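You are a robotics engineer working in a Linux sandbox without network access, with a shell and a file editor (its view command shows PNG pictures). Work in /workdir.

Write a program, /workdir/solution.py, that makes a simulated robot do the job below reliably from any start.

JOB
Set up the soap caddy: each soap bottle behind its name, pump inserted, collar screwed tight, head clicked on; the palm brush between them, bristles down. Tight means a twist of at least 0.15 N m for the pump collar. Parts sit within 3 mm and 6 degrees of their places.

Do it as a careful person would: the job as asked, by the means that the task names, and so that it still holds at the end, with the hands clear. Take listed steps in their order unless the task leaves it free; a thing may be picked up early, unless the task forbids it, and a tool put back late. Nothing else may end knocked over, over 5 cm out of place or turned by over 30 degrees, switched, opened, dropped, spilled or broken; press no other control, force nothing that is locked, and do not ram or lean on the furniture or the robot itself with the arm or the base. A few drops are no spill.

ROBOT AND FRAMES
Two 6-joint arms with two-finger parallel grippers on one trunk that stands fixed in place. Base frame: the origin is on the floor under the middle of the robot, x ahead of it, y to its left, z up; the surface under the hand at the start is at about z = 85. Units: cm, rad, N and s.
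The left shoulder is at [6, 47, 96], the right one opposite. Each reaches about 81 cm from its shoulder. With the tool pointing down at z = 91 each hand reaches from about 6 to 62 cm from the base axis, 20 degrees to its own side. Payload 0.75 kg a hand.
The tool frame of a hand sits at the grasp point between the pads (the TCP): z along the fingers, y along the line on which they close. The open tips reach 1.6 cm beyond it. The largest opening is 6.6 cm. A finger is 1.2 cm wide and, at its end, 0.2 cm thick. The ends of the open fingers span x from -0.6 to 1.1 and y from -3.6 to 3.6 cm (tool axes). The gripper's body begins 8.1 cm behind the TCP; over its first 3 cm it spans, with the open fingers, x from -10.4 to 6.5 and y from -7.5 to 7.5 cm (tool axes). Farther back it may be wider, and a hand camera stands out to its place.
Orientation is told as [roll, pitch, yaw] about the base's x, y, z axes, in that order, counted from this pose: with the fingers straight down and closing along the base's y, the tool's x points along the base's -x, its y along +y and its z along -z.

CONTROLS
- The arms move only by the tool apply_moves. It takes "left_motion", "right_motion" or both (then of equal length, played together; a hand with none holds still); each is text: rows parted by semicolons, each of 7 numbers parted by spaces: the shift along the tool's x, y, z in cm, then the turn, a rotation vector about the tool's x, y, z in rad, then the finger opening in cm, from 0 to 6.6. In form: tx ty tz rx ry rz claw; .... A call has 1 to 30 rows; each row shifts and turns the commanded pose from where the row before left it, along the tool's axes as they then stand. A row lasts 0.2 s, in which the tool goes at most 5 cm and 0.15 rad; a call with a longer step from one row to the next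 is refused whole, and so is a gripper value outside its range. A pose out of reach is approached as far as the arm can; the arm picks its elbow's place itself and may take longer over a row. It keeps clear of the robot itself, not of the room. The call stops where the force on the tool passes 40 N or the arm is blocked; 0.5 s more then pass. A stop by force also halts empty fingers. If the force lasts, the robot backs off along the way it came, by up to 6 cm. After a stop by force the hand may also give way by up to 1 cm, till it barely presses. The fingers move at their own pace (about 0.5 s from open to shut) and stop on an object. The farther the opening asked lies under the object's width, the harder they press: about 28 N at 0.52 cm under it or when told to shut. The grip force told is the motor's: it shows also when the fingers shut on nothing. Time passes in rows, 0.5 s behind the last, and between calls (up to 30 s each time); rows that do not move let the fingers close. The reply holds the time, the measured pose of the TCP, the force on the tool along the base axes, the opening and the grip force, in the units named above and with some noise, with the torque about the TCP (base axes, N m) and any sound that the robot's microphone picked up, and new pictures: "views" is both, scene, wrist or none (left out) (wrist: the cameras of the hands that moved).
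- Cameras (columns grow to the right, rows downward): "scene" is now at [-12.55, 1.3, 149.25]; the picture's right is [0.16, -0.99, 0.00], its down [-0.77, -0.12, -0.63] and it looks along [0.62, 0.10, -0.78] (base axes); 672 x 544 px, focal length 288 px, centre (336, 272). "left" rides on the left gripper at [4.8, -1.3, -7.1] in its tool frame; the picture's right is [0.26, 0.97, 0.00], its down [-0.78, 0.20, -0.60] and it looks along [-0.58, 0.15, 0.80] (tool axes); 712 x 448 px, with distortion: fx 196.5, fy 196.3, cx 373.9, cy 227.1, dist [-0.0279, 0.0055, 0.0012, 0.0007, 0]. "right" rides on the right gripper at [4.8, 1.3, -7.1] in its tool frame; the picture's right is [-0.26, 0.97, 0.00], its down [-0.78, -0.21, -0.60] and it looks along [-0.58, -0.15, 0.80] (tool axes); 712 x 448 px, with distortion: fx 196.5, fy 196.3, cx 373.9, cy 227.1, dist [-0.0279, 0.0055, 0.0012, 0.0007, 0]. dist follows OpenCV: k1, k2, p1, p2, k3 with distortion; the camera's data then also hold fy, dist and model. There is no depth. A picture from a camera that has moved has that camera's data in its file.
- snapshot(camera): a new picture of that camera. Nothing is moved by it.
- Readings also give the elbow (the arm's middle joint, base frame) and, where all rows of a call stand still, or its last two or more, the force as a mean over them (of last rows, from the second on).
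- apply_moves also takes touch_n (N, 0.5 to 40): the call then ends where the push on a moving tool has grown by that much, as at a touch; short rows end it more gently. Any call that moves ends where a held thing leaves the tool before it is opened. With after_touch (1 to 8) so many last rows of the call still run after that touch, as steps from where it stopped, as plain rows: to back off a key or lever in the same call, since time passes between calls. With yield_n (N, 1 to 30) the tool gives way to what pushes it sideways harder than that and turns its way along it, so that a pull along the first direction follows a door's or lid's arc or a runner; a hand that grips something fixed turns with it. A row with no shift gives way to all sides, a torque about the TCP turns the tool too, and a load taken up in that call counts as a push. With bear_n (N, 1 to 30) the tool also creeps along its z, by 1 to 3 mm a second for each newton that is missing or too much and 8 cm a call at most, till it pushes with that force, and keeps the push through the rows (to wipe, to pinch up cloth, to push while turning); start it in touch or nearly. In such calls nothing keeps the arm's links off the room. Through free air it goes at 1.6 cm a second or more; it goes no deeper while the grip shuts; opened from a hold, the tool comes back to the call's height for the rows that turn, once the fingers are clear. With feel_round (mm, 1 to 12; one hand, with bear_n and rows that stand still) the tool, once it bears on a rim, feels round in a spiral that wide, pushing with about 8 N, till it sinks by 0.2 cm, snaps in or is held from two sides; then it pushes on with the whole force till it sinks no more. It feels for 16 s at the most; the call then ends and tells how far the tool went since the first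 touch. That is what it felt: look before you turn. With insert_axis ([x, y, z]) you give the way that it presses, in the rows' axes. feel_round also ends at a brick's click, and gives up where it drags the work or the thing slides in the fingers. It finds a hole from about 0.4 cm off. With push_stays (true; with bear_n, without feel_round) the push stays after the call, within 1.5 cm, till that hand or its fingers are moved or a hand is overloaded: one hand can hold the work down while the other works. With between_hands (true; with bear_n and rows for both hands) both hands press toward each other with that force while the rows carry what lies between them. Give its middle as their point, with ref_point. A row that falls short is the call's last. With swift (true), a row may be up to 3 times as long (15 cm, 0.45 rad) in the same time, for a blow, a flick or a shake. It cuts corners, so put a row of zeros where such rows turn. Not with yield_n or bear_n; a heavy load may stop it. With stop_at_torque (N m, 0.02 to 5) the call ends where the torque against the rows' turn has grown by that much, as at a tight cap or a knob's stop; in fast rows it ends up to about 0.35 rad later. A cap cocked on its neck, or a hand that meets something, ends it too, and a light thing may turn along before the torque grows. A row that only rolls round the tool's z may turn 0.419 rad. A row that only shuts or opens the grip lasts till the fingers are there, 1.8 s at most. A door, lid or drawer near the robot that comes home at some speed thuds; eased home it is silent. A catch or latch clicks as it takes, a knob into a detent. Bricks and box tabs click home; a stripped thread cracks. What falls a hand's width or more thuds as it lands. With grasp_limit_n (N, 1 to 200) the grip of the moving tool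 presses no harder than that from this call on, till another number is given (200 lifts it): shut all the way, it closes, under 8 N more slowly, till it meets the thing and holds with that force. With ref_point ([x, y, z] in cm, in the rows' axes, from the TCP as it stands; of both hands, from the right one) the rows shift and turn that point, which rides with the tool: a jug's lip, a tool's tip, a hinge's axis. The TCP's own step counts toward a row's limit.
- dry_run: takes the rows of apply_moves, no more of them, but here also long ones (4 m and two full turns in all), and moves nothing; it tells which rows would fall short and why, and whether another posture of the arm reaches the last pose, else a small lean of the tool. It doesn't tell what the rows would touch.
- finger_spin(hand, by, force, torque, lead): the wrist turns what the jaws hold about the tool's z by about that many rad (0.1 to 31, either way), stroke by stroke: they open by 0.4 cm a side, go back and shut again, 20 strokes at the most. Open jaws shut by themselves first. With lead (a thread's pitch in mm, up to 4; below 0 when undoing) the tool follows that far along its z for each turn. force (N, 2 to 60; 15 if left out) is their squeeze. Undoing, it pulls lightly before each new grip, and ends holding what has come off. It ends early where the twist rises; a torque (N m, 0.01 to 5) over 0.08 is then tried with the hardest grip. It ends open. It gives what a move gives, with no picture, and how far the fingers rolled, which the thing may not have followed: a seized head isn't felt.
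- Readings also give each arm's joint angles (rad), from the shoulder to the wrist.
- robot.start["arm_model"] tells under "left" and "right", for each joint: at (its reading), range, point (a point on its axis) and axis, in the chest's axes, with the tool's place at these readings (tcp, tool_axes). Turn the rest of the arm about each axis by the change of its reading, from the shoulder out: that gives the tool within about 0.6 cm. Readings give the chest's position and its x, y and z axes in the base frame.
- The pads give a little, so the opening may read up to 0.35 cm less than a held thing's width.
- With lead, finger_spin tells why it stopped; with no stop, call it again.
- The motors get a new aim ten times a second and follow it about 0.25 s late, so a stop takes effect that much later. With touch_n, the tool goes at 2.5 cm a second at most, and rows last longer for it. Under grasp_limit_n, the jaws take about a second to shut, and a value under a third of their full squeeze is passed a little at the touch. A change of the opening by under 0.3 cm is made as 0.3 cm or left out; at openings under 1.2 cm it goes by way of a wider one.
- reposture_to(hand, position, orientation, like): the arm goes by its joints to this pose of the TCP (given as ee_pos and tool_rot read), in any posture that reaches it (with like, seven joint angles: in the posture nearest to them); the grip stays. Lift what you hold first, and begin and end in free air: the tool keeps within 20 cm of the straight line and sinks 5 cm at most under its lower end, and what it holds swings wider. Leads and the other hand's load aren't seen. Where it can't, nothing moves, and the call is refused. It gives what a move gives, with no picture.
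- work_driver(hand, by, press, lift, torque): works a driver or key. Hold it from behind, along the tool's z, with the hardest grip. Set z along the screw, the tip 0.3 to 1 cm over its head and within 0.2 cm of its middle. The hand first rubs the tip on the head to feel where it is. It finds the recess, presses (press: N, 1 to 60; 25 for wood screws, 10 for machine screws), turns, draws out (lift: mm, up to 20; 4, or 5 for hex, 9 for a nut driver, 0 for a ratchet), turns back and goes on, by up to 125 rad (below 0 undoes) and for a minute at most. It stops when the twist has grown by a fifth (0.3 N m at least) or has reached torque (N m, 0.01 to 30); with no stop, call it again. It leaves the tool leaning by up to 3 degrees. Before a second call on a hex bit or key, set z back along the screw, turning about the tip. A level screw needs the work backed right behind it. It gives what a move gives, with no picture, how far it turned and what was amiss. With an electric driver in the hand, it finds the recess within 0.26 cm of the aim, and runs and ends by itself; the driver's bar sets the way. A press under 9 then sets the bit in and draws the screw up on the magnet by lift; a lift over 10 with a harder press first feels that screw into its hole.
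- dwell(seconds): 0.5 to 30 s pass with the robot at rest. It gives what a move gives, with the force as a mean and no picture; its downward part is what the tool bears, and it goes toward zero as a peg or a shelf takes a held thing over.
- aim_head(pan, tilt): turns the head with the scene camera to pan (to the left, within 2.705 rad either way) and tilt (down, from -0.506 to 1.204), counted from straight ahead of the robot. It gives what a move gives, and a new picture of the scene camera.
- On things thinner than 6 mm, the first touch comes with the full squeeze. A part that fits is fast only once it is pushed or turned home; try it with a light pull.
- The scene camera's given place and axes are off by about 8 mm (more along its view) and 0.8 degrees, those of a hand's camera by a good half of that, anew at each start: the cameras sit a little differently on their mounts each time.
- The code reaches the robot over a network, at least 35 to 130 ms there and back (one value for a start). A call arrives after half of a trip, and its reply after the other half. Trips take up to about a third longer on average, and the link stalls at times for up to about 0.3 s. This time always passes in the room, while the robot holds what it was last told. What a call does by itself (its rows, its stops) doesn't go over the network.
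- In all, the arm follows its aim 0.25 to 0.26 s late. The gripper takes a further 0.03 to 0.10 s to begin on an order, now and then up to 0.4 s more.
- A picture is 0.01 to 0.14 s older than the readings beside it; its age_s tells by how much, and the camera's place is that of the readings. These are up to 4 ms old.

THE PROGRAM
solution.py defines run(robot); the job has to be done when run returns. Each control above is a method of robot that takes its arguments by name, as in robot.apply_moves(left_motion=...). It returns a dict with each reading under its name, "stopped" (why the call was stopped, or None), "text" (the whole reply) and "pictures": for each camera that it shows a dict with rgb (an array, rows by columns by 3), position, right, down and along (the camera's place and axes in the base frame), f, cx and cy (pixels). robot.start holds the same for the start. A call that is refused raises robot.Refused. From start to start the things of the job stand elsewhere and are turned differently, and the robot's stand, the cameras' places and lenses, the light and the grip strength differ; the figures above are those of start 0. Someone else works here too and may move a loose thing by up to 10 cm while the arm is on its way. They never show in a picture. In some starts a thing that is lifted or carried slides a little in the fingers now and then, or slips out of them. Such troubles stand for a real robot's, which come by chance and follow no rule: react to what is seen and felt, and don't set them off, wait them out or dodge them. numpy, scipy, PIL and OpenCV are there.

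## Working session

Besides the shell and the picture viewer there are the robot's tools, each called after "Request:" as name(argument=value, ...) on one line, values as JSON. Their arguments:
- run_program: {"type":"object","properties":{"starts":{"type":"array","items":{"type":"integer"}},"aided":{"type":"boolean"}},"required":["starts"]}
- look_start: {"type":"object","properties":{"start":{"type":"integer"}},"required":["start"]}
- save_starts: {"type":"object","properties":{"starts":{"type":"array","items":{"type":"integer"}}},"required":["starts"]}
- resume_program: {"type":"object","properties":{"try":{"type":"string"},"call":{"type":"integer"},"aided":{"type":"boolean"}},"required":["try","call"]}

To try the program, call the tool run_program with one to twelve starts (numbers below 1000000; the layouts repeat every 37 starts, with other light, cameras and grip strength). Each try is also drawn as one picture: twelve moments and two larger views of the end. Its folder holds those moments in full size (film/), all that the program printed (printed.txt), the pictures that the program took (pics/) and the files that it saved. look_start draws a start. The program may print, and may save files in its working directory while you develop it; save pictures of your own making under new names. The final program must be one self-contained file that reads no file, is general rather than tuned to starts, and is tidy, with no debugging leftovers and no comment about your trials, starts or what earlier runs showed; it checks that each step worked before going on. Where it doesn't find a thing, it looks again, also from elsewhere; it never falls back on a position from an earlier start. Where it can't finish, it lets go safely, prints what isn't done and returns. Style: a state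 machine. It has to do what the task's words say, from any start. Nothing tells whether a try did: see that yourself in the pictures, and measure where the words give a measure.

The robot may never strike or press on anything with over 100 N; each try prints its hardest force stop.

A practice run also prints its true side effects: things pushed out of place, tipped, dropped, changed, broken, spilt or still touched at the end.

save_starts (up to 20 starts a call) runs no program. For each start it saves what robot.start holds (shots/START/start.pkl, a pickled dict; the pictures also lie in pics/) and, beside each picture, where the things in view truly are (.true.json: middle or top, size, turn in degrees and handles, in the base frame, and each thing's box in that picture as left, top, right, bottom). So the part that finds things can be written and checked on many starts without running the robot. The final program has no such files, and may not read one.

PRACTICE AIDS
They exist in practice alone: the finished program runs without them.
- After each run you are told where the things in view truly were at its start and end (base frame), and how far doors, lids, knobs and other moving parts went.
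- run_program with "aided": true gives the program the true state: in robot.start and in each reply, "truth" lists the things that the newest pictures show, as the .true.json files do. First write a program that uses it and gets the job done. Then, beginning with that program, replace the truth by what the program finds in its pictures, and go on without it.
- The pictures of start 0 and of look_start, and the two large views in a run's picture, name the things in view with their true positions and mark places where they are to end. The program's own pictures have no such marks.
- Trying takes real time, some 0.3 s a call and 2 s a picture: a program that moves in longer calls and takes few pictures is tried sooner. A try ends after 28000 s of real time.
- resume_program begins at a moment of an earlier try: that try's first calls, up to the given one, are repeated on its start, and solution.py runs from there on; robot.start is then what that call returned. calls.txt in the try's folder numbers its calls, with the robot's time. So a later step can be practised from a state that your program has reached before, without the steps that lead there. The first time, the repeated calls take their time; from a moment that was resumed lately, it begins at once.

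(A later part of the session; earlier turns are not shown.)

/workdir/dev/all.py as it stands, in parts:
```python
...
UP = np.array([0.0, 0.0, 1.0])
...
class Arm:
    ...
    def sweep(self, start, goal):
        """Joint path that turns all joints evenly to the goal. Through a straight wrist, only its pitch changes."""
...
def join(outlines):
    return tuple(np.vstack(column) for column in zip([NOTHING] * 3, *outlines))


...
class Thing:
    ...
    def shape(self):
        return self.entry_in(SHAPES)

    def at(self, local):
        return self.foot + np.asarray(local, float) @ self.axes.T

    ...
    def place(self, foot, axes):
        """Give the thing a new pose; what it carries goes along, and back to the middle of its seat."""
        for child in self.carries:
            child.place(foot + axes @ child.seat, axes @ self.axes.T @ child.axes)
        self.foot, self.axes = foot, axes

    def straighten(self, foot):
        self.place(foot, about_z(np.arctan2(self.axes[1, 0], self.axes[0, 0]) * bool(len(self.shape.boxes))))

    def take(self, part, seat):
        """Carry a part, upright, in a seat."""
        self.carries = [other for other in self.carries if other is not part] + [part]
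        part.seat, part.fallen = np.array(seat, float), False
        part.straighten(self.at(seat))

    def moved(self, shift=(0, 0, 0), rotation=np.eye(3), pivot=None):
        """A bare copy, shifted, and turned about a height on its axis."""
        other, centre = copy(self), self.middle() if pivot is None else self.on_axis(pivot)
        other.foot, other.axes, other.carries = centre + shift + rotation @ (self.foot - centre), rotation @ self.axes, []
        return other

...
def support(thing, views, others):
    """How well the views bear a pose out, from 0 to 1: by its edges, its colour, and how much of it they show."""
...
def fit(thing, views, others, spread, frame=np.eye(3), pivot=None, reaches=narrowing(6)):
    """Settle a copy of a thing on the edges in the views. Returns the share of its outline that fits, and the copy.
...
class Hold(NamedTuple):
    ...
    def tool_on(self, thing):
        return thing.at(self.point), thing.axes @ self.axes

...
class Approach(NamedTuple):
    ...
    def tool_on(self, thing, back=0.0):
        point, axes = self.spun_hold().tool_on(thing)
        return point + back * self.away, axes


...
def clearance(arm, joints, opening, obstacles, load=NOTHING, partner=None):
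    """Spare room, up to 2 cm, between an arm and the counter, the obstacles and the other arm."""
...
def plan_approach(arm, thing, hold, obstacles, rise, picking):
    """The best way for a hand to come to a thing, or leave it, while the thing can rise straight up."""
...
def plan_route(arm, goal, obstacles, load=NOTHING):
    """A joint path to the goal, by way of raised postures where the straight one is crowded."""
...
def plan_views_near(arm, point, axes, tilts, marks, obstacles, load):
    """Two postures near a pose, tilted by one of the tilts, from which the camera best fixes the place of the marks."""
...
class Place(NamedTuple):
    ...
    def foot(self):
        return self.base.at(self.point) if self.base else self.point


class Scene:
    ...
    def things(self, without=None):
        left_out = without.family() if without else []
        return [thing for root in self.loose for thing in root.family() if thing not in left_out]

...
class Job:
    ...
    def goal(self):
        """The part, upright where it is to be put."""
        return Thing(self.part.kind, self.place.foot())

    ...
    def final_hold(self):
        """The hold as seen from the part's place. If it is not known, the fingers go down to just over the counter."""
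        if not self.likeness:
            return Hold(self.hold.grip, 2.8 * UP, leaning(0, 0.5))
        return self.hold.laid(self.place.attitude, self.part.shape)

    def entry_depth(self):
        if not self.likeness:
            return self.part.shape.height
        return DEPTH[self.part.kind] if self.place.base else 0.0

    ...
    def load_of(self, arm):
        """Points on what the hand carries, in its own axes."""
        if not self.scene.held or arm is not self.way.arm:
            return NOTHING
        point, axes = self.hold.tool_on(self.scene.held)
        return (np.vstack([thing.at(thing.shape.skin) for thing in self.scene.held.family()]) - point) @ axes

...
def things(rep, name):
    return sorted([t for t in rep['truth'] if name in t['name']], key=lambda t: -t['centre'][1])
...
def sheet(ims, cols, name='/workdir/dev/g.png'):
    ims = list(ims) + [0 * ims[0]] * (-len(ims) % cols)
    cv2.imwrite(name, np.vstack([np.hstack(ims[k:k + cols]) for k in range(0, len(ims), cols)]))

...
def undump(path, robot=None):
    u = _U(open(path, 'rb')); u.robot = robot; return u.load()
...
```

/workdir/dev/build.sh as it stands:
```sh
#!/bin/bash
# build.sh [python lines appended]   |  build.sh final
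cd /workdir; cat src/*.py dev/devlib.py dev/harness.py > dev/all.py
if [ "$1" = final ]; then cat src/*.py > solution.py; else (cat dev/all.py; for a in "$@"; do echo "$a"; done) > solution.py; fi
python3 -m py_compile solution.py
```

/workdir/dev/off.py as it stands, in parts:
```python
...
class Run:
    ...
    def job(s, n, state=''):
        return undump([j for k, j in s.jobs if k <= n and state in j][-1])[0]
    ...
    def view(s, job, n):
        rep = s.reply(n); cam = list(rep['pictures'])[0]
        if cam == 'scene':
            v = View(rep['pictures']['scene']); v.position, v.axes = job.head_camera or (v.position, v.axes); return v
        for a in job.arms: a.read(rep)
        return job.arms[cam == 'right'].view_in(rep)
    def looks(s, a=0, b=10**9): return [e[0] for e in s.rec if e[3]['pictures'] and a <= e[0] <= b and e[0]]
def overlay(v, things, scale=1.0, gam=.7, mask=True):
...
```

View /workdir/dev/g.png

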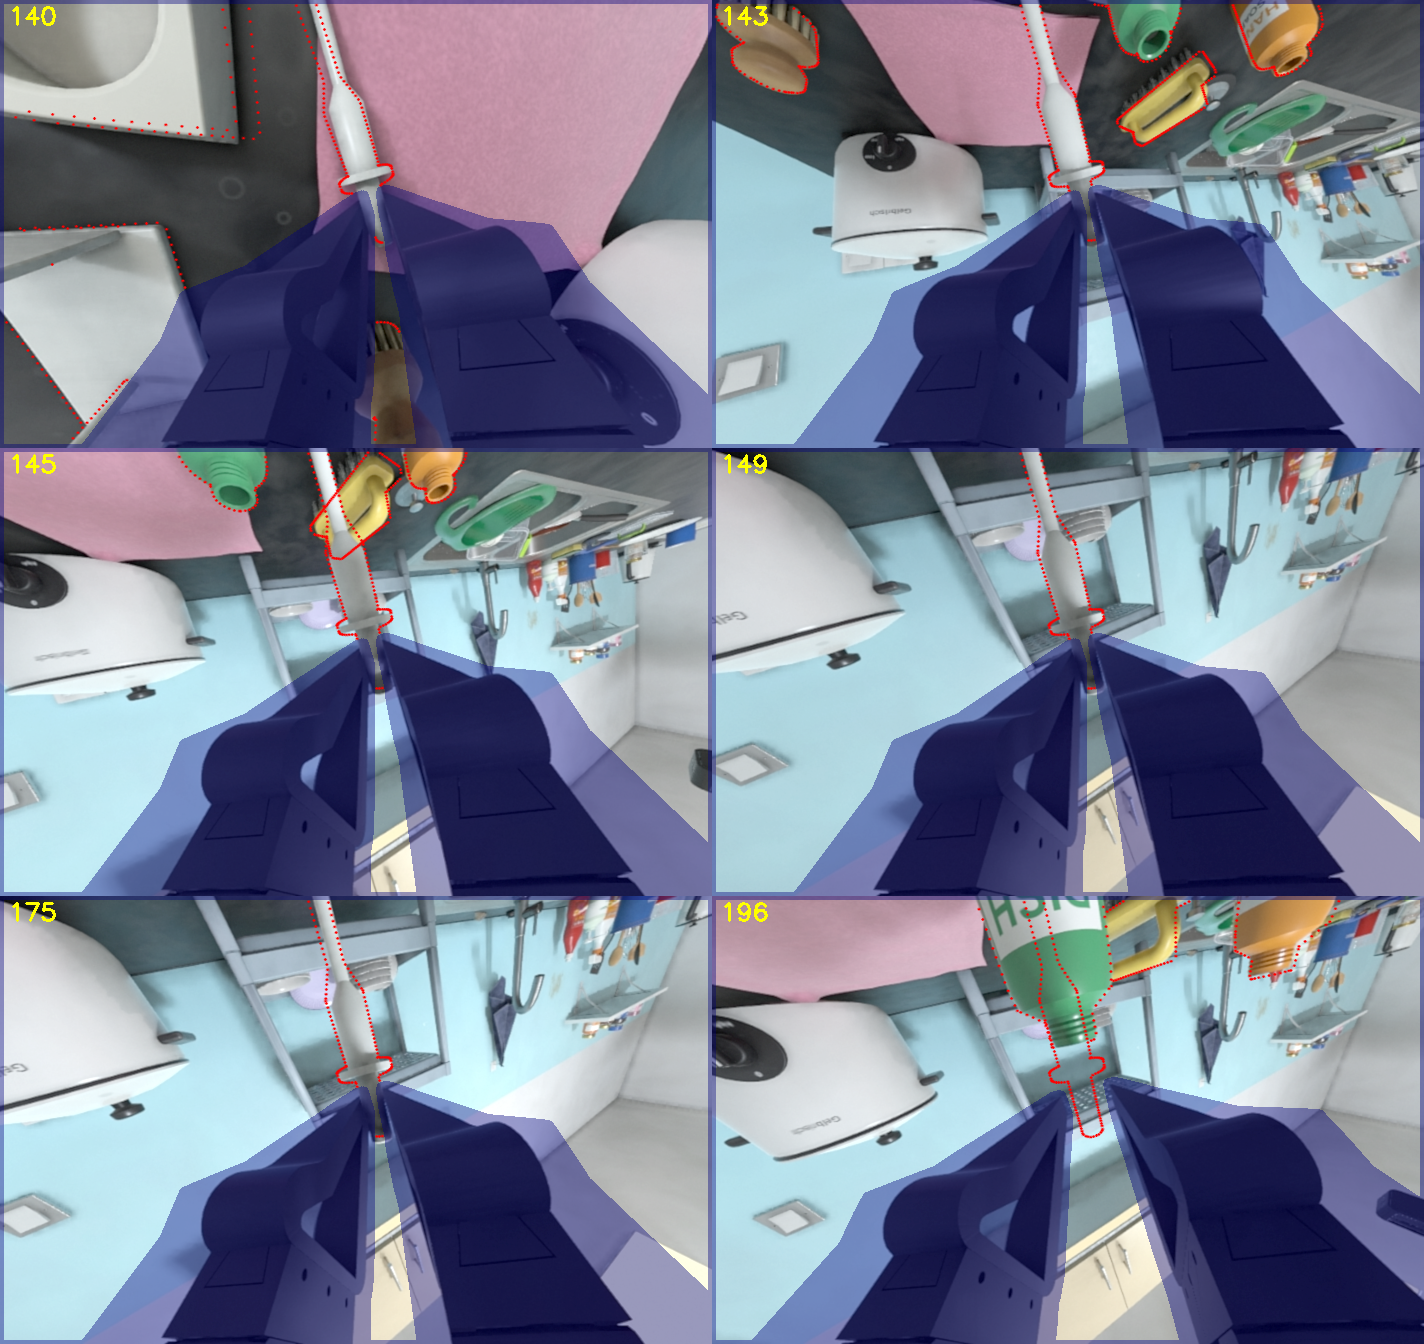

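```bash
cd /workdir && for d in runs/0[12]*_start* runs/030*; do f=$d/log.txt; [ -f $f ] || continue; n=$(grep -c "\] PICK" $f); s=$(grep "SETBACK" $f | grep -v test | grep -i "left the tool\|slid\|no longer" | cut -c11-90 | tr '\n' '|'); [ $n -gt 2 ] && echo "$(basename $d) picks=$n $s"; done | awk '{print}' | grep -v "picks=[0-9]* $" ; for r in 02{0..9} 030; do echo -n "$r:$(ls -d runs/${r}_* 2>/dev/null | wc -l) "; done
```

```text
024_start10 picks=10 stopped in row 6 (right hand): the held thing left the tool; the commanded pose |
024_start12 picks=3 stopped in row 5 (left hand): the held thing left the tool; the commanded pose i|
024_start14 picks=6 stopped in row 6 (right hand): the held thing left the tool; the commanded pose |
024_start9 picks=10 stopped in row 7 (left hand): the held thing left the tool; the commanded pose i|
027_start14 picks=14 stopped in row 3 (left hand): the held thing left the tool; the commanded pose i|
027_start25 picks=14 stopped in row 10 (right hand): the held thing left the tool; the commanded pose|
029_start28 picks=11 stopped in row 6 (right hand): the held thing left the tool; the commanded pose |
030_start10 picks=14 stopped in row 7 (right hand): the held thing left the tool; the commanded pose |the brush has slid far in the fingers ['seat:1971', 'look:1632', 'new:2278', 'ch|stopped in row 5 (left hand): the held thing left the tool; the commanded pose i|
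030_start6 picks=13 the dish bottle has slid far in the fingers ['carry:1946', 'watch:1666', 'look:1|
030_start9 picks=13 the hand bottle has slid far in the fingers ['seat:1971', 'look:1632', 'new:2278|the brush has slid far in the fingers ['seat:1971', 'look:1632', 'new:2278', 'ch|the brush has slid far in the fingers ['seat:1971', 'look:1632', 'new:2278', 'ch|
020:1 021:1 022:6 023:1 024:12 025:1 026:6 027:10 028:10 029:10 030:10 
```

```bash
cd /workdir && grep -h -o "stopped[^|]*left the tool.*" -r runs/029*/calls.txt runs/030*/calls.txt | head -3; head -c 1500 runs/030_start10/calls.txt; ls runs/030_start10 | grep -v job_
```

```text
1 3.2 s apply_moves
2 5.5 s apply_moves
3 6.8 s aim_head
4 16.6 s apply_moves
5 17.4 s apply_moves
6 19.1 s apply_moves
7 19.9 s apply_moves
8 23.7 s apply_moves
9 24.4 s apply_moves
10 27.0 s apply_moves
11 27.8 s apply_moves
12 32.8 s apply_moves
13 33.5 s apply_moves
14 38.9 s apply_moves
15 39.7 s apply_moves
16 42.9 s apply_moves
17 43.6 s apply_moves
18 45.0 s apply_moves
19 45.8 s apply_moves
20 50.9 s apply_moves
21 51.7 s apply_moves
22 55.7 s apply_moves
23 60.1 s apply_moves
24 60.9 s apply_moves
25 63.0 s apply_moves
26 63.8 s apply_moves
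27 67.1 s apply_moves
28 67.8 s apply_moves
29 72.8 s apply_moves
30 73.6 s apply_moves
31 76.8 s apply_moves
32 77.5 s apply_moves
33 80.3 s apply_moves
34 81.1 s apply_moves
35 86.3 s apply_moves
36 87.0 s apply_moves
37 90.4 s apply_moves
38 91.2 s apply_moves
39 94.8 s apply_moves
40 95.5 s apply_moves
41 102.1 s apply_moves
42 104.6 s snapshot
43 109.8 s snapshot
44 113.2 s apply_moves
45 114.0 s apply_moves
46 116.5 s apply_moves
47 117.2 s apply_moves
48 118.2 s apply_moves
49 119.5 s apply_moves
50 120.3 s apply_moves
51 122.0 s apply_moves
52 123.3 s apply_moves
53 124.1 s apply_moves
54 125.3 s apply_moves
55 128.0 s apply_moves
56 128.7 s apply_moves
57 130.8 s apply_moves
58 131.5 s apply_moves
59 132.7 s apply_moves
60 133.4 s apply_moves
61 134.6 s apply_moves
62 135.6 s apply_moves
63 136.5 s apply_moves
64 137.9 s apply_moves
65 139.3 s apply_moves
66 140.6 s apply_moves
67 142.0 s apply_moves
68 143.1 s apply_movcalls.txt
film
film.png
log.txt
pics
printed.txt
rec.pkl
solution.py
```

```bash
cd /workdir && for d in 024_start10 024_start12 024_start14 024_start9 027_start14 027_start25 029_start28 030_start10; do echo == $d; grep -n -B14 "SETBACK stopped.*left the tool" runs/$d/log.txt | grep -v "fit \|locate" | cut -c1-200 | grep "^[0-9]*-\[\|SETBACK\|hold" | tail -4 | sed 's/; the commanded.*\[/ [/' ; done
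```

```text
== 024_start10
547-[583] PLAN seat the brush t=957.0 cpu=41
548-[583] PICK seat the brush t=957.0 cpu=42
560-[594] CARRY seat the brush t=971.5 cpu=42
561:  SETBACK stopped in row 6 (right hand): the held thing left the tool ['carry:1677', 'watch:1441', 'go:1372', 'travel:383', 'new:1985', 'follow:380', 's
== 024_start12
27-[45] PLAN seat the dish bottle t=None cpu=14
28-[45] PICK seat the dish bottle t=None cpu=14
37-[56] CARRY seat the dish bottle t=129.3 cpu=15
38:  SETBACK stopped in row 5 (left hand): the held thing left the tool ['carry:1677', 'watch:1441', 'go:1372', 'travel:383', 'new:1985', 'follow:380', 'sen
== 024_start14
287-[348] CHOOSE seat the hand bottle t=None cpu=26
288-[348] PLAN seat the insert of the hand bottle t=None cpu=26
289-[348] PICK seat the insert of the hand bottle t=None cpu=26
301:  SETBACK stopped in row 6 (right hand): the held thing left the tool ['pick:1619', 'take_up:1667', 'new:1985', 'follow:380', 'send:347', 'call:326', 'n
== 024_start9
408-[468] PLAN seat the head of the dish bottle t=None cpu=34
409-[468] PICK seat the head of the dish bottle t=None cpu=34
418-[481] CARRY seat the head of the dish bottle t=819.9 cpu=35
419:  SETBACK stopped in row 7 (left hand): the held thing left the tool ['carry:1677', 'watch:1441', 'go:1372', 'travel:383', 'new:1985', 'follow:380', 'se
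== 027_start14
716-[793] CARRY seat the brush t=1289.8 cpu=73
718-  [797] hold 3.15 0.45 brush:-0.2,3.8,9.8 t17 tilt 17.3
721:  SETBACK stopped in row 3 (left hand): the held thing left the tool ['carry:1874', 'watch:1595', 'go:1525', 'travel:399', 'new:2202', 'follow:391', 'se
== 027_start25
54-[74] CHOOSE seat the hand bottle t=None cpu=18
55-[74] PLAN seat the insert of the hand bottle t=None cpu=18
56-[74] PICK seat the insert of the hand bottle t=None cpu=19
68:  SETBACK stopped in row 10 (right hand): the held thing left the tool ['pick:1815', 'take_up:1864', 'new:2202', 'follow:391', 'send:358', 'call:337', 'n
== 029_start28
654-[648] CARRY seat the brush t=1031.2 cpu=42
655:  SETBACK stopped in row 6 (right hand): the held thing left the tool ['carry:1946', 'watch:1665', 'go:1588', 'travel:402', 'new:2278', 'follow:394', 's
== 030_start10
1627-[1039] PICK seat the brush t=2577.5 cpu=428
1636-[1048] CARRY seat the brush t=2598.1 cpu=428
1637-[1048] SEAT seat the brush t=2598.1 cpu=428
1638:  SETBACK stopped in row 5 (left hand): the held thing left the tool ['seat:1969', 'go:1588', 'travel:402', 'new:2278', 'follow:394', 'send:361', '_c:2
```

```bash
cd /workdir/dev && python3 -c "
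from off import *
for s,a in ((5,303),(9,98),(10,134)):
    r=Run(30,s); print(s,r.looks(a-3,a+30))
ims=[]
for s,a in ((5,303),(9,98),(10,134)):
    r=Run(30,s); j=r.job(a,'SEEK')
    for n in [n for n in r.looks(a+1,a+30)][:2]:
        v=r.view(j,n); im=overlay(v,j.scene.things()); cv2.putText(im,f'{s} {n}',(8,24),0,.8,(0,255,255),2); ims.append(im)
sheet(ims,2)
"
```

```text
5 [303, 305, 307, 309, 311, 314, 316, 318, 320, 322, 324, 327, 329, 331, 333]
9 [98, 100, 102, 104, 106, 109, 112, 114, 116, 118, 121, 124, 126, 128]
10 [134, 136, 138, 140, 142, 144, 146, 148, 150, 153, 156, 159, 161, 163]
```

View /workdir/dev/g.png

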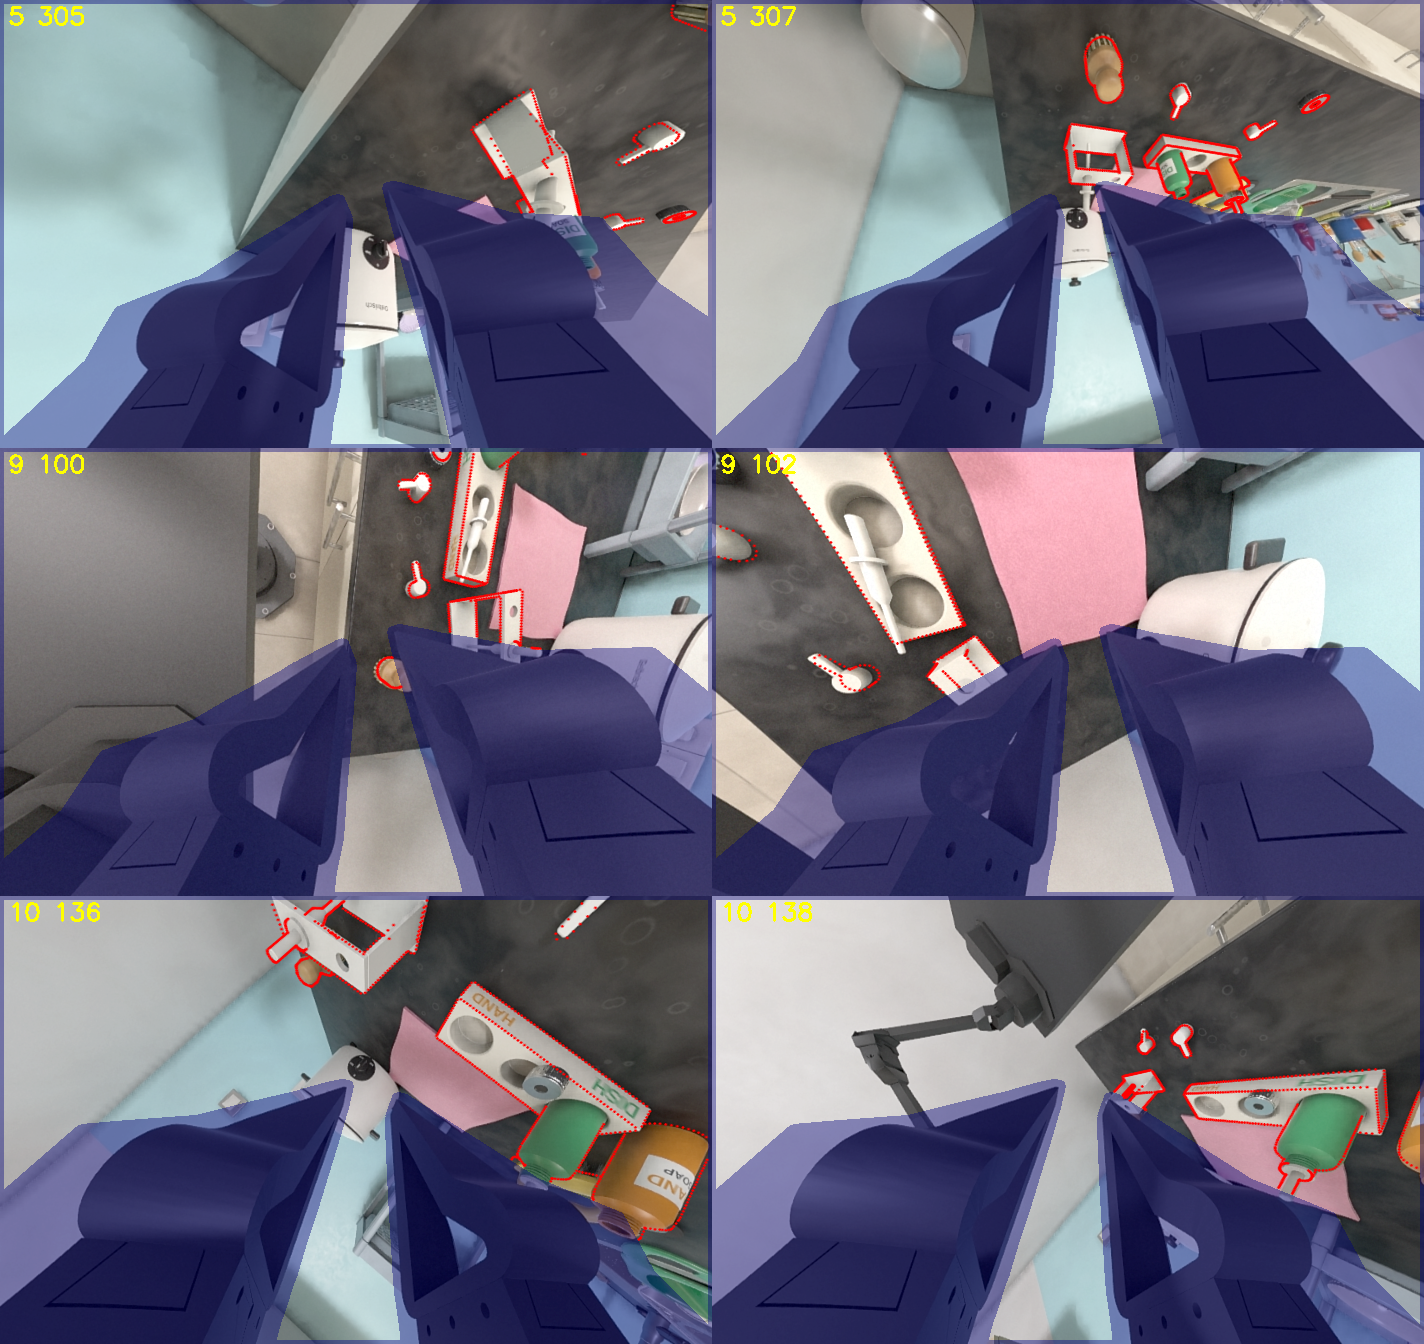

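```bash
cd /workdir && grep -h "inspect" runs/02[789]*/log.txt runs/030*/log.txt | sed 's/.*inspect \[ *//; s/\]//' | python3 -c "
import sys,collections,numpy as np
D=collections.defaultdict(list)
for l in sys.stdin:
    p=l.split()
    if len(p)<3: continue
    k=' '.join(p[2:]).split(':')[0]; D[k].append((float(p[0]),float(p[1]),l.strip()))
for k,v in D.items():
    v.sort(); print(k,len(v),'median',v[len(v)//2][0],'max rise',max(x[1] for x in v)); [print('    ',x[2]) for x in v[:6]]
"; grep -B3 "no clear route" runs/030*/log.txt | grep -v "fit " | cut -c1-200 | head -40
```

```text
dish bottle 53 median 0.79 max rise 0.23
     0. 0. dish bottle:74.8,-19.9,18.7 t78
     0.53 0.03 dish bottle:-1.5,3.3,0.3
     0.61 0.05 dish bottle:7.7,-1.9,0.3
     0.62 0.03 dish bottle:4.8,-5.6,0.3
     0.64 0.05 dish bottle:-5.7,6.5,-0.6
     0.65 -0.01 dish bottle:-1.9,2.7,0.0
insert 77 median 0.96 max rise 0.15
     0.33 0.14 insert:-98.2,-39.0,49.7 t84
     0.52 0.06 insert:-6.7,6.7,0.5
     0.75 -0.11 insert:-4.1,2.0,0.3
     0.82 -0.07 insert:8.2,-1.2,0.2
     0.83 -0.12 insert:-5.0,1.6,0.5
     0.84 0.03 insert:3.0,-5.5,0.0
collar 74 median 0.65 max rise 0.35
     0.29 -0.06 collar:-6.4,3.9,-0.6
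     0.34 0.04 collar:0.2,3.8,-0.4
     0.36 -0.15 collar:-0.6,9.8,-1.7
     0.38 -0.07 collar:-0.7,-3.4,0.8
     0.4  -0.08 collar:7.0,-3.4,0.2
     0.4  0.02 collar:0.9,0.9,-0.3
hand bottle 47 median 0.76 max rise 0.24
     0.47 0.24 hand bottle:2.3,5.8,-0.8
     0.61 -0.08 hand bottle:-1.4,4.6,-0.0
     0.65 -0.04 hand bottle:11.2,-0.9,0.2
     0.66 -0.07 hand bottle:0.6,3.3,-0.0
     0.66 0.01 hand bottle:-1.9,0.4,-0.2
     0.67 0.   hand bottle:-2.6,0.5,-0.0
head 79 median 0.89 max rise 0.47
     0.12 0.02 head:25.5,0.6,8.0 y88 t90
     0.5  -0.11 head:-0.8,3.2,-5.2 y-0
     0.59 -0.03 head:-0.9,-0.3,-0.4 y-1
     0.74 0.13 head:2.0,-4.1,-1.4 y-0
     0.76 0.14 head:1.0,-1.3,-0.7 y1
     0.76 0.23 head:-1.5,3.3,-0.5 y2 t4
brush 36 median 0.7 max rise 0.23
     0.09 -0.12 brush:4.0,17.0,0.0
     0.31 0.03 brush:-8.9,3.0,-1.7
     0.34 0.07 brush:-2.3,2.6,-0.3
     0.36 0.03 brush:1.2,-3.5,-0.3
     0.48 0.01 brush:-1.3,3.1,-0.5
     0.48 0.02 brush:2.4,4.7,0.0
runs/030_start10/log.txt-[935] CARRY seat the brush t=2368.6 cpu=389
runs/030_start10/log.txt-[935] SEAT seat the brush t=2368.6 cpu=389
runs/030_start10/log.txt:  SETBACK there is no clear route ['seat:1969', 'go:1588', 'plan_route:1119']
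--
runs/030_start4/log.txt-  [689] grip right 0 3.11
runs/030_start4/log.txt-[691] CARRY seat the brush t=1390.4 cpu=176
runs/030_start4/log.txt:  SETBACK there is no clear route ['carry:1946', 'watch:1665', 'go:1588', 'plan_route:1119']
--
runs/030_start7/log.txt-  [667] locate True 1 caddy:4.8,3.1,0.1 y1
runs/030_start7/log.txt:  SETBACK there is no clear route ['carry:1946', 'watch:1665', 'go:1588', 'plan_route:1119']
--
runs/030_start7/log.txt-  [670] locate True 1 caddy:4.7,2.9,-0.3 y1
runs/030_start7/log.txt:  SETBACK there is no clear route ['carry:1946', 'watch:1665', 'go:1588', 'plan_route:1119']
--
runs/030_start7/log.txt-  [673] locate True 1 caddy:5.0,3.4,-0.7 y1
runs/030_start7/log.txt:  SETBACK there is no clear route ['carry:1946', 'watch:1665', 'go:1588', 'plan_route:1119']
```

```bash
cd /workdir && bash dev/build.sh && cd dev && cat > y2.py <<'E'
# inspect: share and support for seated parts, and for empty seats
from off import *
import re, collections
D=collections.defaultdict(list)
for d in sorted(glob.glob('/workdir/runs/02[89]_start*')+glob.glob('/workdir/runs/030_start*')):
    r=Run(int(d.split('/')[-1][:3]),d.split('start')[1])
    for n,f in r.jobs:
        if 'LET_GO' not in f: continue
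        j=undump(f)[0]
        if not j.place.base: continue
        lk=r.looks(n+1,n+6)
        if not lk: continue
        part=j.part; j.scene.held=None; j.place.base.take(part,j.place.point)
        if part.kind=='head': part.straighten(part.foot)
        others=j.scene.others(part)
        def score(view):
            share,pose=max((fit(part.moved(rise*UP),[view],others,(0.15,0.15,0.2,0.02,0.02,0.05)) for rise in (0,.6,1.5)),key=lambda q:q[0]-.1*abs(q[1].foot[2]-part.foot[2]))
            return round(share,2),round(support(pose,[view],others),2),round(pose.foot[2]-part.foot[2],2)
        D[part.kind,'there'].append(score(r.view(j,lk[0]))+(d[-11:],n))
        c=[k for k,g in r.jobs if k<=n and 'CARRY' in g][-1]
        for k in r.looks(c+1,n)[:2]:
            v=r.view(j,k); D[part.kind,'empty'].append(score(v)+(d[-11:],k))
for k in sorted(D):
    v=D[k]
    print(k,len(v))
    for col in (0,1): print('   ',[x[col] for x in sorted(v,key=lambda x:x[col],reverse=k[1]=='empty')[:12]], 'median',np.median([x[col] for x in v]))
    if k[1]=='there': print('   ',sorted(v,key=lambda x:x[1])[:4])
E
time python3 y2.py 2>&1 | sed 's/np.float64//g; s/[()]//g'
```

```text
'brush', 'empty' 54
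    [0.32, 0.24, 0.23, 0.2, 0.2, 0.19, 0.18, 0.17, 0.16, 0.14, 0.13, 0.11] median 0.06
    [0.3, 0.24, 0.14, 0.13, 0.13, 0.11, 0.11, 0.1, 0.1, 0.1, 0.1, 0.09] median 0.03
'brush', 'there' 27
    [0.53, 0.57, 0.62, 0.66, 0.74, 0.74, 0.78, 0.78, 0.79, 0.79, 0.82, 0.84] median 0.86
    [0.45, 0.48, 0.5, 0.51, 0.51, 0.53, 0.53, 0.55, 0.55, 0.57, 0.57, 0.58] median 0.6
    [0.74, 0.45, 0.08, '/030_start1', 995, 0.79, 0.48, -0.0, '029_start36', 585, 0.78, 0.5, -0.04, '028_start23', 502, 0.78, 0.51, 0.02, '028_start22', 592]
'collar', 'empty' 110
    [0.39, 0.36, 0.35, 0.34, 0.31, 0.31, 0.3, 0.29, 0.28, 0.28, 0.27, 0.27] median 0.16
    [0.32, 0.3, 0.28, 0.27, 0.22, 0.21, 0.21, 0.2, 0.2, 0.2, 0.2, 0.19] median 0.11
'collar', 'there' 55
    [0.29, 0.36, 0.4, 0.4, 0.4, 0.42, 0.43, 0.46, 0.47, 0.47, 0.47, 0.47] median 0.65
    [0.36, 0.45, 0.47, 0.49, 0.51, 0.51, 0.52, 0.52, 0.54, 0.54, 0.54, 0.54] median 0.64
    [0.36, 0.36, -0.15, '/030_start0', 541, 0.5, 0.45, -0.02, '029_start35', 172, 0.43, 0.47, -0.04, '029_start31', 148, 0.67, 0.49, 0.35, '028_start14', 433]
'dish bottle', 'empty' 72
    [0.59, 0.58, 0.5, 0.48, 0.43, 0.42, 0.42, 0.41, 0.41, 0.4, 0.4, 0.26] median 0.02
    [0.46, 0.45, 0.41, 0.41, 0.4, 0.39, 0.32, 0.3, 0.27, 0.24, 0.24, 0.21] median 0.0
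'dish bottle', 'there' 36
    [0.53, 0.61, 0.62, 0.64, 0.66, 0.71, 0.71, 0.72, 0.72, 0.73, 0.73, 0.73] median 0.785
    [0.42, 0.45, 0.47, 0.49, 0.49, 0.49, 0.49, 0.5, 0.53, 0.55, 0.55, 0.56] median 0.59
    [0.73, 0.42, -0.07, '/030_start7', 293, 0.62, 0.45, 0.03, '029_start35', 278, 0.61, 0.47, 0.05, '/030_start6', 324, 0.73, 0.49, 0.03, '028_start18', 281]
'hand bottle', 'empty' 66
    [0.58, 0.5, 0.48, 0.48, 0.43, 0.42, 0.39, 0.38, 0.24, 0.22, 0.21, 0.21] median 0.03
    [0.39, 0.36, 0.34, 0.31, 0.3, 0.29, 0.27, 0.27, 0.23, 0.18, 0.18, 0.16] median 0.03
'hand bottle', 'there' 33
    [0.65, 0.66, 0.66, 0.67, 0.69, 0.71, 0.72, 0.72, 0.73, 0.73, 0.73, 0.74] median 0.76
    [0.24, 0.3, 0.31, 0.43, 0.47, 0.5, 0.5, 0.53, 0.54, 0.54, 0.55, 0.56] median 0.59
    [0.78, 0.24, -0.02, '/030_start4', 261, 0.84, 0.3, 0.02, '/030_start0', 426, 0.84, 0.31, 0.0, '030_start10', 364, 0.67, 0.43, 0.0, '028_start24', 252]
'head', 'empty' 106
    [0.36, 0.36, 0.36, 0.32, 0.31, 0.31, 0.3, 0.28, 0.27, 0.27, 0.26, 0.26] median 0.155
    [0.18, 0.16, 0.14, 0.13, 0.13, 0.11, 0.09, 0.08, 0.07, 0.07, 0.07, 0.07] median 0.02
'head', 'there' 53
    [0.52, 0.73, 0.77, 0.81, 0.81, 0.82, 0.82, 0.84, 0.84, 0.85, 0.85, 0.85] median 0.91
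    [0.38, 0.44, 0.47, 0.53, 0.54, 0.56, 0.56, 0.56, 0.57, 0.58, 0.58, 0.59] median 0.67
    [0.52, 0.38, -0.02, '/030_start4', 673, 0.91, 0.44, 0.22, '028_start16', 538, 0.81, 0.47, 0.05, '/030_start9', 1005, 0.73, 0.53, 0.15, '/030_start4', 464]
'insert', 'empty' 116
    [0.68, 0.68, 0.66, 0.62, 0.62, 0.6, 0.59, 0.59, 0.59, 0.58, 0.58, 0.58] median 0.385
    [0.34, 0.28, 0.26, 0.26, 0.25, 0.25, 0.22, 0.22, 0.22, 0.22, 0.21, 0.2] median 0.0
'insert', 'there' 58
    [0.33, 0.52, 0.75, 0.82, 0.84, 0.87, 0.87, 0.89, 0.9, 0.91, 0.91, 0.91] median 0.96
    [0.0, 0.39, 0.46, 0.5, 0.52, 0.54, 0.55, 0.63, 0.63, 0.63, 0.64, 0.66] median 0.71
    [0.33, 0.0, 0.14, '/030_start0', 192, 0.52, 0.39, 0.06, '/030_start5', 127, 0.75, 0.46, -0.11, '028_start16', 116, 0.91, 0.5, -0.06, '029_start13', 147]
real	2m46.565s
user	2m45.198s
sys	0m0.906s
```

```bash
cd /workdir/dev && cat > y3.py <<'E'
from off import *
def why(run,s,n,upto):
    r=Run(run,s); j=r.job(n,'CARRY'); arm=j.way.arm; part=j.part
    print(s,n,arm.name,part.kind,'at',arm.pose()[0].round(1),'goal',j.goal().foot.round(1),'joints',arm.joints.round(2))
    way=plan_approach(arm,j.goal(),j.final_hold(),j.scene.things(),j.entry_depth()+1.5,False); j.way=way
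    point,axes=way.tool_on(j.goal()); thing=j.place.base; skin=thing.shape.skin
    marks=thing.at(skin[(skin[:,2]>thing.shape.height-3.4)|thing.fallen])
    ps=plan_views_near(arm,point+(j.entry_depth()+2)*UP,axes,(0,.33,.66),marks,j.scene.things(),j.load_of(arm))
    for p in ps:
        print('  view',arm.pose(p)[0].round(1),p.round(2),'room',clearance(arm,p,arm.opening,j.scene.things(),j.load_of(arm)), clearance(arm,p,arm.gap,j.scene.things(),j.load_of(arm)))
        try: path=plan_route(arm,p,j.scene.things(),j.load_of(arm)); print('   ok',len(path))
        except Setback as e: print('   ',e)
        path=arm.sweep(arm.joints,p); print('   direct',clearance(arm,path,arm.gap,j.scene.things(),j.load_of(arm)).round(1), arm.pose(path)[0].round(0).tolist())
        arm.joints=p
why(30,7,665,0); why(30,4,691,0)
E
python3 y3.py; grep -n "^\[6[5-9]\|SETBACK" ../runs/030_start7/log.txt | tail -32 | cut -c1-120
```

```text
7 665 right brush at [ 53.1 -18.3  94.5] goal [43.8  4.9 85.8] joints [ 0.24  0.7   1.25  1.04  1.39 -1.84]
  view [ 39.6  -2.1 103.5] [ 1.05  0.65  0.74 -0.39  1.61  1.02] room 1.3516615184957765 1.3516615184957765
   ok 30
   direct [ 2.   2.   1.4  0.5 -0.3 -0.4 -0.5 -0.5 -0.5 -0.5 -0.5 -0.4 -0.5 -0.   0.4  0.1  0.  -0.3 -0.5  0.  -0.2  0.   0.4  1.4] [[52.0, -17.0, 94.0], [51.0, -16.0, 94.0], [50.0, -15.0, 94.0], [50.0, -15.0, 94.0], [49.0, -14.0, 94.0], [48.0, -13.0, 94.0], [47.0, -12.0, 94.0], [47.0, -12.0, 94.0], [46.0, -11.0, 94.0], [46.0, -10.0, 94.0], [45.0, -10.0, 94.0], [45.0, -9.0, 95.0], [44.0, -9.0, 95.0], [44.0, -8.0, 95.0], [43.0, -8.0, 96.0], [43.0, -7.0, 96.0], [43.0, -6.0, 97.0], [42.0, -6.0, 98.0], [42.0, -5.0, 99.0], [41.0, -5.0, 99.0], [41.0, -4.0, 100.0], [41.0, -3.0, 101.0], [40.0, -3.0, 102.0], [40.0, -2.0, 104.0]]
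  view [43.5  4.9 96.5] [ 1.21  0.85  0.89 -1.12  1.22  1.54] room 1.759999678060663 1.4265111768759167
    there is no clear route
   direct [-0.  -0.6 -1.  -1.1 -0.3  0.6  1.4] [[41.0, -2.0, 102.0], [42.0, -1.0, 101.0], [42.0, -0.0, 100.0], [43.0, 1.0, 99.0], [43.0, 2.0, 98.0], [44.0, 3.0, 97.0], [44.0, 5.0, 97.0]]
4 691 right brush at [ 35.3 -38.   94.6] goal [46.2 -4.1 85.9] joints [-0.28  0.3   2.1   1.02  1.66 -2.49]
  view [45.9 -4.  96.5] [ 0.99  0.7   0.94 -0.55  1.33  1.26] room 1.1529024786131734 1.0161671147368077
    there is no clear route
   direct [ 2.   1.4  0.8  0.3 -0.2 -0.5 -0.7 -0.9 -1.  -1.1 -1.1 -1.  -0.9 -0.7 -0.8 -0.9 -0.9 -0.8 -0.6 -0.4 -0.4 -1.  -1.5 -1.3 -1.3 -2.1 -2.2 -2.5 -2.8 -2.7 -1.6 -0.1  1. ] [[35.0, -37.0, 94.0], [35.0, -37.0, 93.0], [36.0, -37.0, 93.0], [36.0, -36.0, 92.0], [36.0, -36.0, 92.0], [36.0, -35.0, 91.0], [36.0, -35.0, 91.0], [37.0, -34.0, 90.0], [37.0, -34.0, 90.0], [38.0, -33.0, 89.0], [38.0, -33.0, 89.0], [39.0, -32.0, 89.0], [39.0, -32.0, 89.0], [40.0, -31.0, 88.0], [41.0, -30.0, 88.0], [41.0, -29.0, 88.0], [42.0, -28.0, 88.0], [43.0, -27.0, 88.0], [43.0, -26.0, 88.0], [44.0, -25.0, 88.0], [44.0, -24.0, 89.0], [45.0, -23.0, 89.0], [46.0, -21.0, 89.0], [46.0, -20.0, 90.0], [46.0, -18.0, 90.0], [47.0, -17.0, 91.0], [47.0, -15.0, 91.0], [47.0, -13.0, 92.0], [47.0, -11.0, 93.0], [47.0, -10.0, 94.0], [47.0, -8.0, 95.0], [46.0, -6.0, 95.0], [46.0, -4.0, 96.0]]
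  view [38.6  0.8 96.5] [ 1.29  0.77  1.17 -1.3   1.41  1.89] room 1.9999999999999998 1.9999999999999998
   ok 9
   direct [0.7 0.6 0.4 0.5 1.  1.8 2. ] [[45.0, -4.0, 96.0], [44.0, -3.0, 96.0], [43.0, -3.0, 96.0], [42.0, -2.0, 96.0], [41.0, -1.0, 96.0], [40.0, -0.0, 96.0], [39.0, 1.0, 96.0]]
371:  SETBACK the held thing left the tool (test) ['carry:1946', 'watch:1665', 'go:1588', 'travel:402', 'new:2278', 'fol
595:  SETBACK the head is not where it was seen ['pick:1885', 'grasp:1899', 'lose_sight_of:1924']
719:  SETBACK the held thing left the tool (test) ['carry:1946', 'watch:1665', 'go:1588', 'travel:402', 'new:2278', 'fol
851:[652] SURVEY seat the head of the dish bottle t=1251.0 cpu=133
853:[654] CHOOSE seat the head of the dish bottle t=None cpu=134
854:[654] PLAN seat the brush t=None cpu=134
855:[654] PICK seat the brush t=None cpu=134
869:[665] CARRY seat the brush t=1272.5 cpu=135
884:  SETBACK there is no clear route ['carry:1946', 'watch:1665', 'go:1588', 'plan_route:1119']
885:[667] RECOVER seat the brush t=1280.1 cpu=136
886:[667] SURVEY seat the brush t=1280.1 cpu=136
888:[668] CARRY seat the brush t=None cpu=136
903:  SETBACK there is no clear route ['carry:1946', 'watch:1665', 'go:1588', 'plan_route:1119']
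904:[670] RECOVER seat the brush t=1283.5 cpu=137
905:[670] SURVEY seat the brush t=1283.5 cpu=137
907:[671] CARRY seat the brush t=None cpu=137
922:  SETBACK there is no clear route ['carry:1946', 'watch:1665', 'go:1588', 'plan_route:1119']
923:[673] RECOVER seat the brush t=1286.0 cpu=137
924:[673] SURVEY seat the brush t=1286.0 cpu=138
926:[674] CARRY seat the brush t=None cpu=138
937:[678] SEAT seat the brush t=1291.1 cpu=138
943:[688] LET_GO seat the brush t=1304.2 cpu=139
949:[693] SURVEY seat the brush t=1310.1 cpu=139
951:[695] CHOOSE seat the brush t=None cpu=139
952:[695] FINISH  t=None cpu=139
```

```bash
cd /workdir && grep "^\[\|SETBACK\|INDUCED" runs/030_start10/log.txt | grep "SEEK\|SETBACK\|INDUCED\|LET_GO" | cut -c1-130 | head -40; cd dev; python3 -c "
from off import *
r=Run(30,10); last=None
for n in r.looks(130,900):
    ts=[(t['centre'],t.get('tilt')) for t in r.by[n][3]['truth'] if 'collar' in t['name']]
    if len(ts)==2 and ts!=last: print(n,ts); last=ts
" | head -20
```

```text
[68] LET_GO seat the dish bottle t=143.1 cpu=17
[109] LET_GO seat the insert of the dish bottle t=203.3 cpu=21
  INDUCED DROP collar [ 47.6   5.1 105. ] 0.0
  SETBACK the held thing left the tool (test) ['carry:1946', 'watch:1665', 'go:1588', 'travel:402', 'new:2278', 'follow:394', 'sen
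[134] SEEK seat the collar of the dish bottle t=None cpu=24
  SETBACK no collar is in sight ['seek:1867']
[258] LET_GO seat the collar of the dish bottle t=551.5 cpu=73
[364] LET_GO seat the hand bottle t=749.9 cpu=78
  SETBACK stopped in row 7 (right hand): the held thing left the tool; the commanded pose is now the measured one ['carry:1946', '
[388] SEEK seat the insert of the hand bottle t=None cpu=81
[476] LET_GO seat the insert of the hand bottle t=1063.9 cpu=183
[485] SEEK seat the collar of the hand bottle t=None cpu=185
  SETBACK no collar is in sight ['seek:1867']
[598] SEEK seat the collar of the hand bottle t=None cpu=246
  SETBACK no collar is in sight ['seek:1867']
[733] SEEK seat the collar of the hand bottle t=None cpu=309
  SETBACK no collar is in sight ['seek:1867']
[871] LET_GO seat the head of the dish bottle t=2231.7 cpu=362
  INDUCED DROP brush [ 46.2 -19.  105.1] 0.0
  SETBACK the held thing left the tool (test) ['carry:1946', 'watch:1665', 'go:1588', 'travel:402', 'new:2278', 'follow:394', 'sen
[896] SEEK seat the brush t=None cpu=365
  SETBACK there is no clear route ['seat:1969', 'go:1588', 'plan_route:1119']
[945] LET_GO seat the brush t=2385.8 cpu=390
[952] SEEK seat the brush t=None cpu=391
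  SETBACK the brush has slid far in the fingers ['seat:1971', 'look:1632', 'new:2278', 'check_hold:1655']
[1018] LET_GO seat the brush t=2522.8 cpu=408
[1023] SEEK seat the brush t=None cpu=409
  SETBACK stopped in row 5 (left hand): the held thing left the tool; the commanded pose is now the measured one ['seat:1969', 'go
[1054] SEEK seat the brush t=None cpu=429
[1089] LET_GO seat the brush t=2694.1 cpu=447
[1094] SEEK seat the brush t=None cpu=448
[1136] LET_GO seat the brush t=2796.4 cpu=465
134 [([45.7, 3.8, 88.9], 0), ([38.9, 20.2, 85.9], 0)]
242 [([45.7, 3.8, 88.9], 0), ([38.9, 20.0, 86.0], 0)]
245 [([45.7, 3.8, 88.9], 0), ([48.0, 4.9, 103.6], 1)]
247 [([45.7, 3.8, 88.9], 0), ([52.7, 10.5, 103.8], 1)]
249 [([45.7, 3.8, 88.9], 0), ([47.8, 9.5, 104.1], 2)]
262 [([45.7, 3.8, 88.9], 0), ([47.9, 9.7, 97.7], 0)]
274 [([45.7, 3.8, 88.9], 0), ([47.9, 9.8, 97.7], 0)]
339 [([45.7, 3.8, 88.9], 0), ([48.0, 9.6, 97.1], 0)]
875 [([45.7, 3.8, 88.9], 0), ([47.9, 9.7, 97.1], 0)]
```

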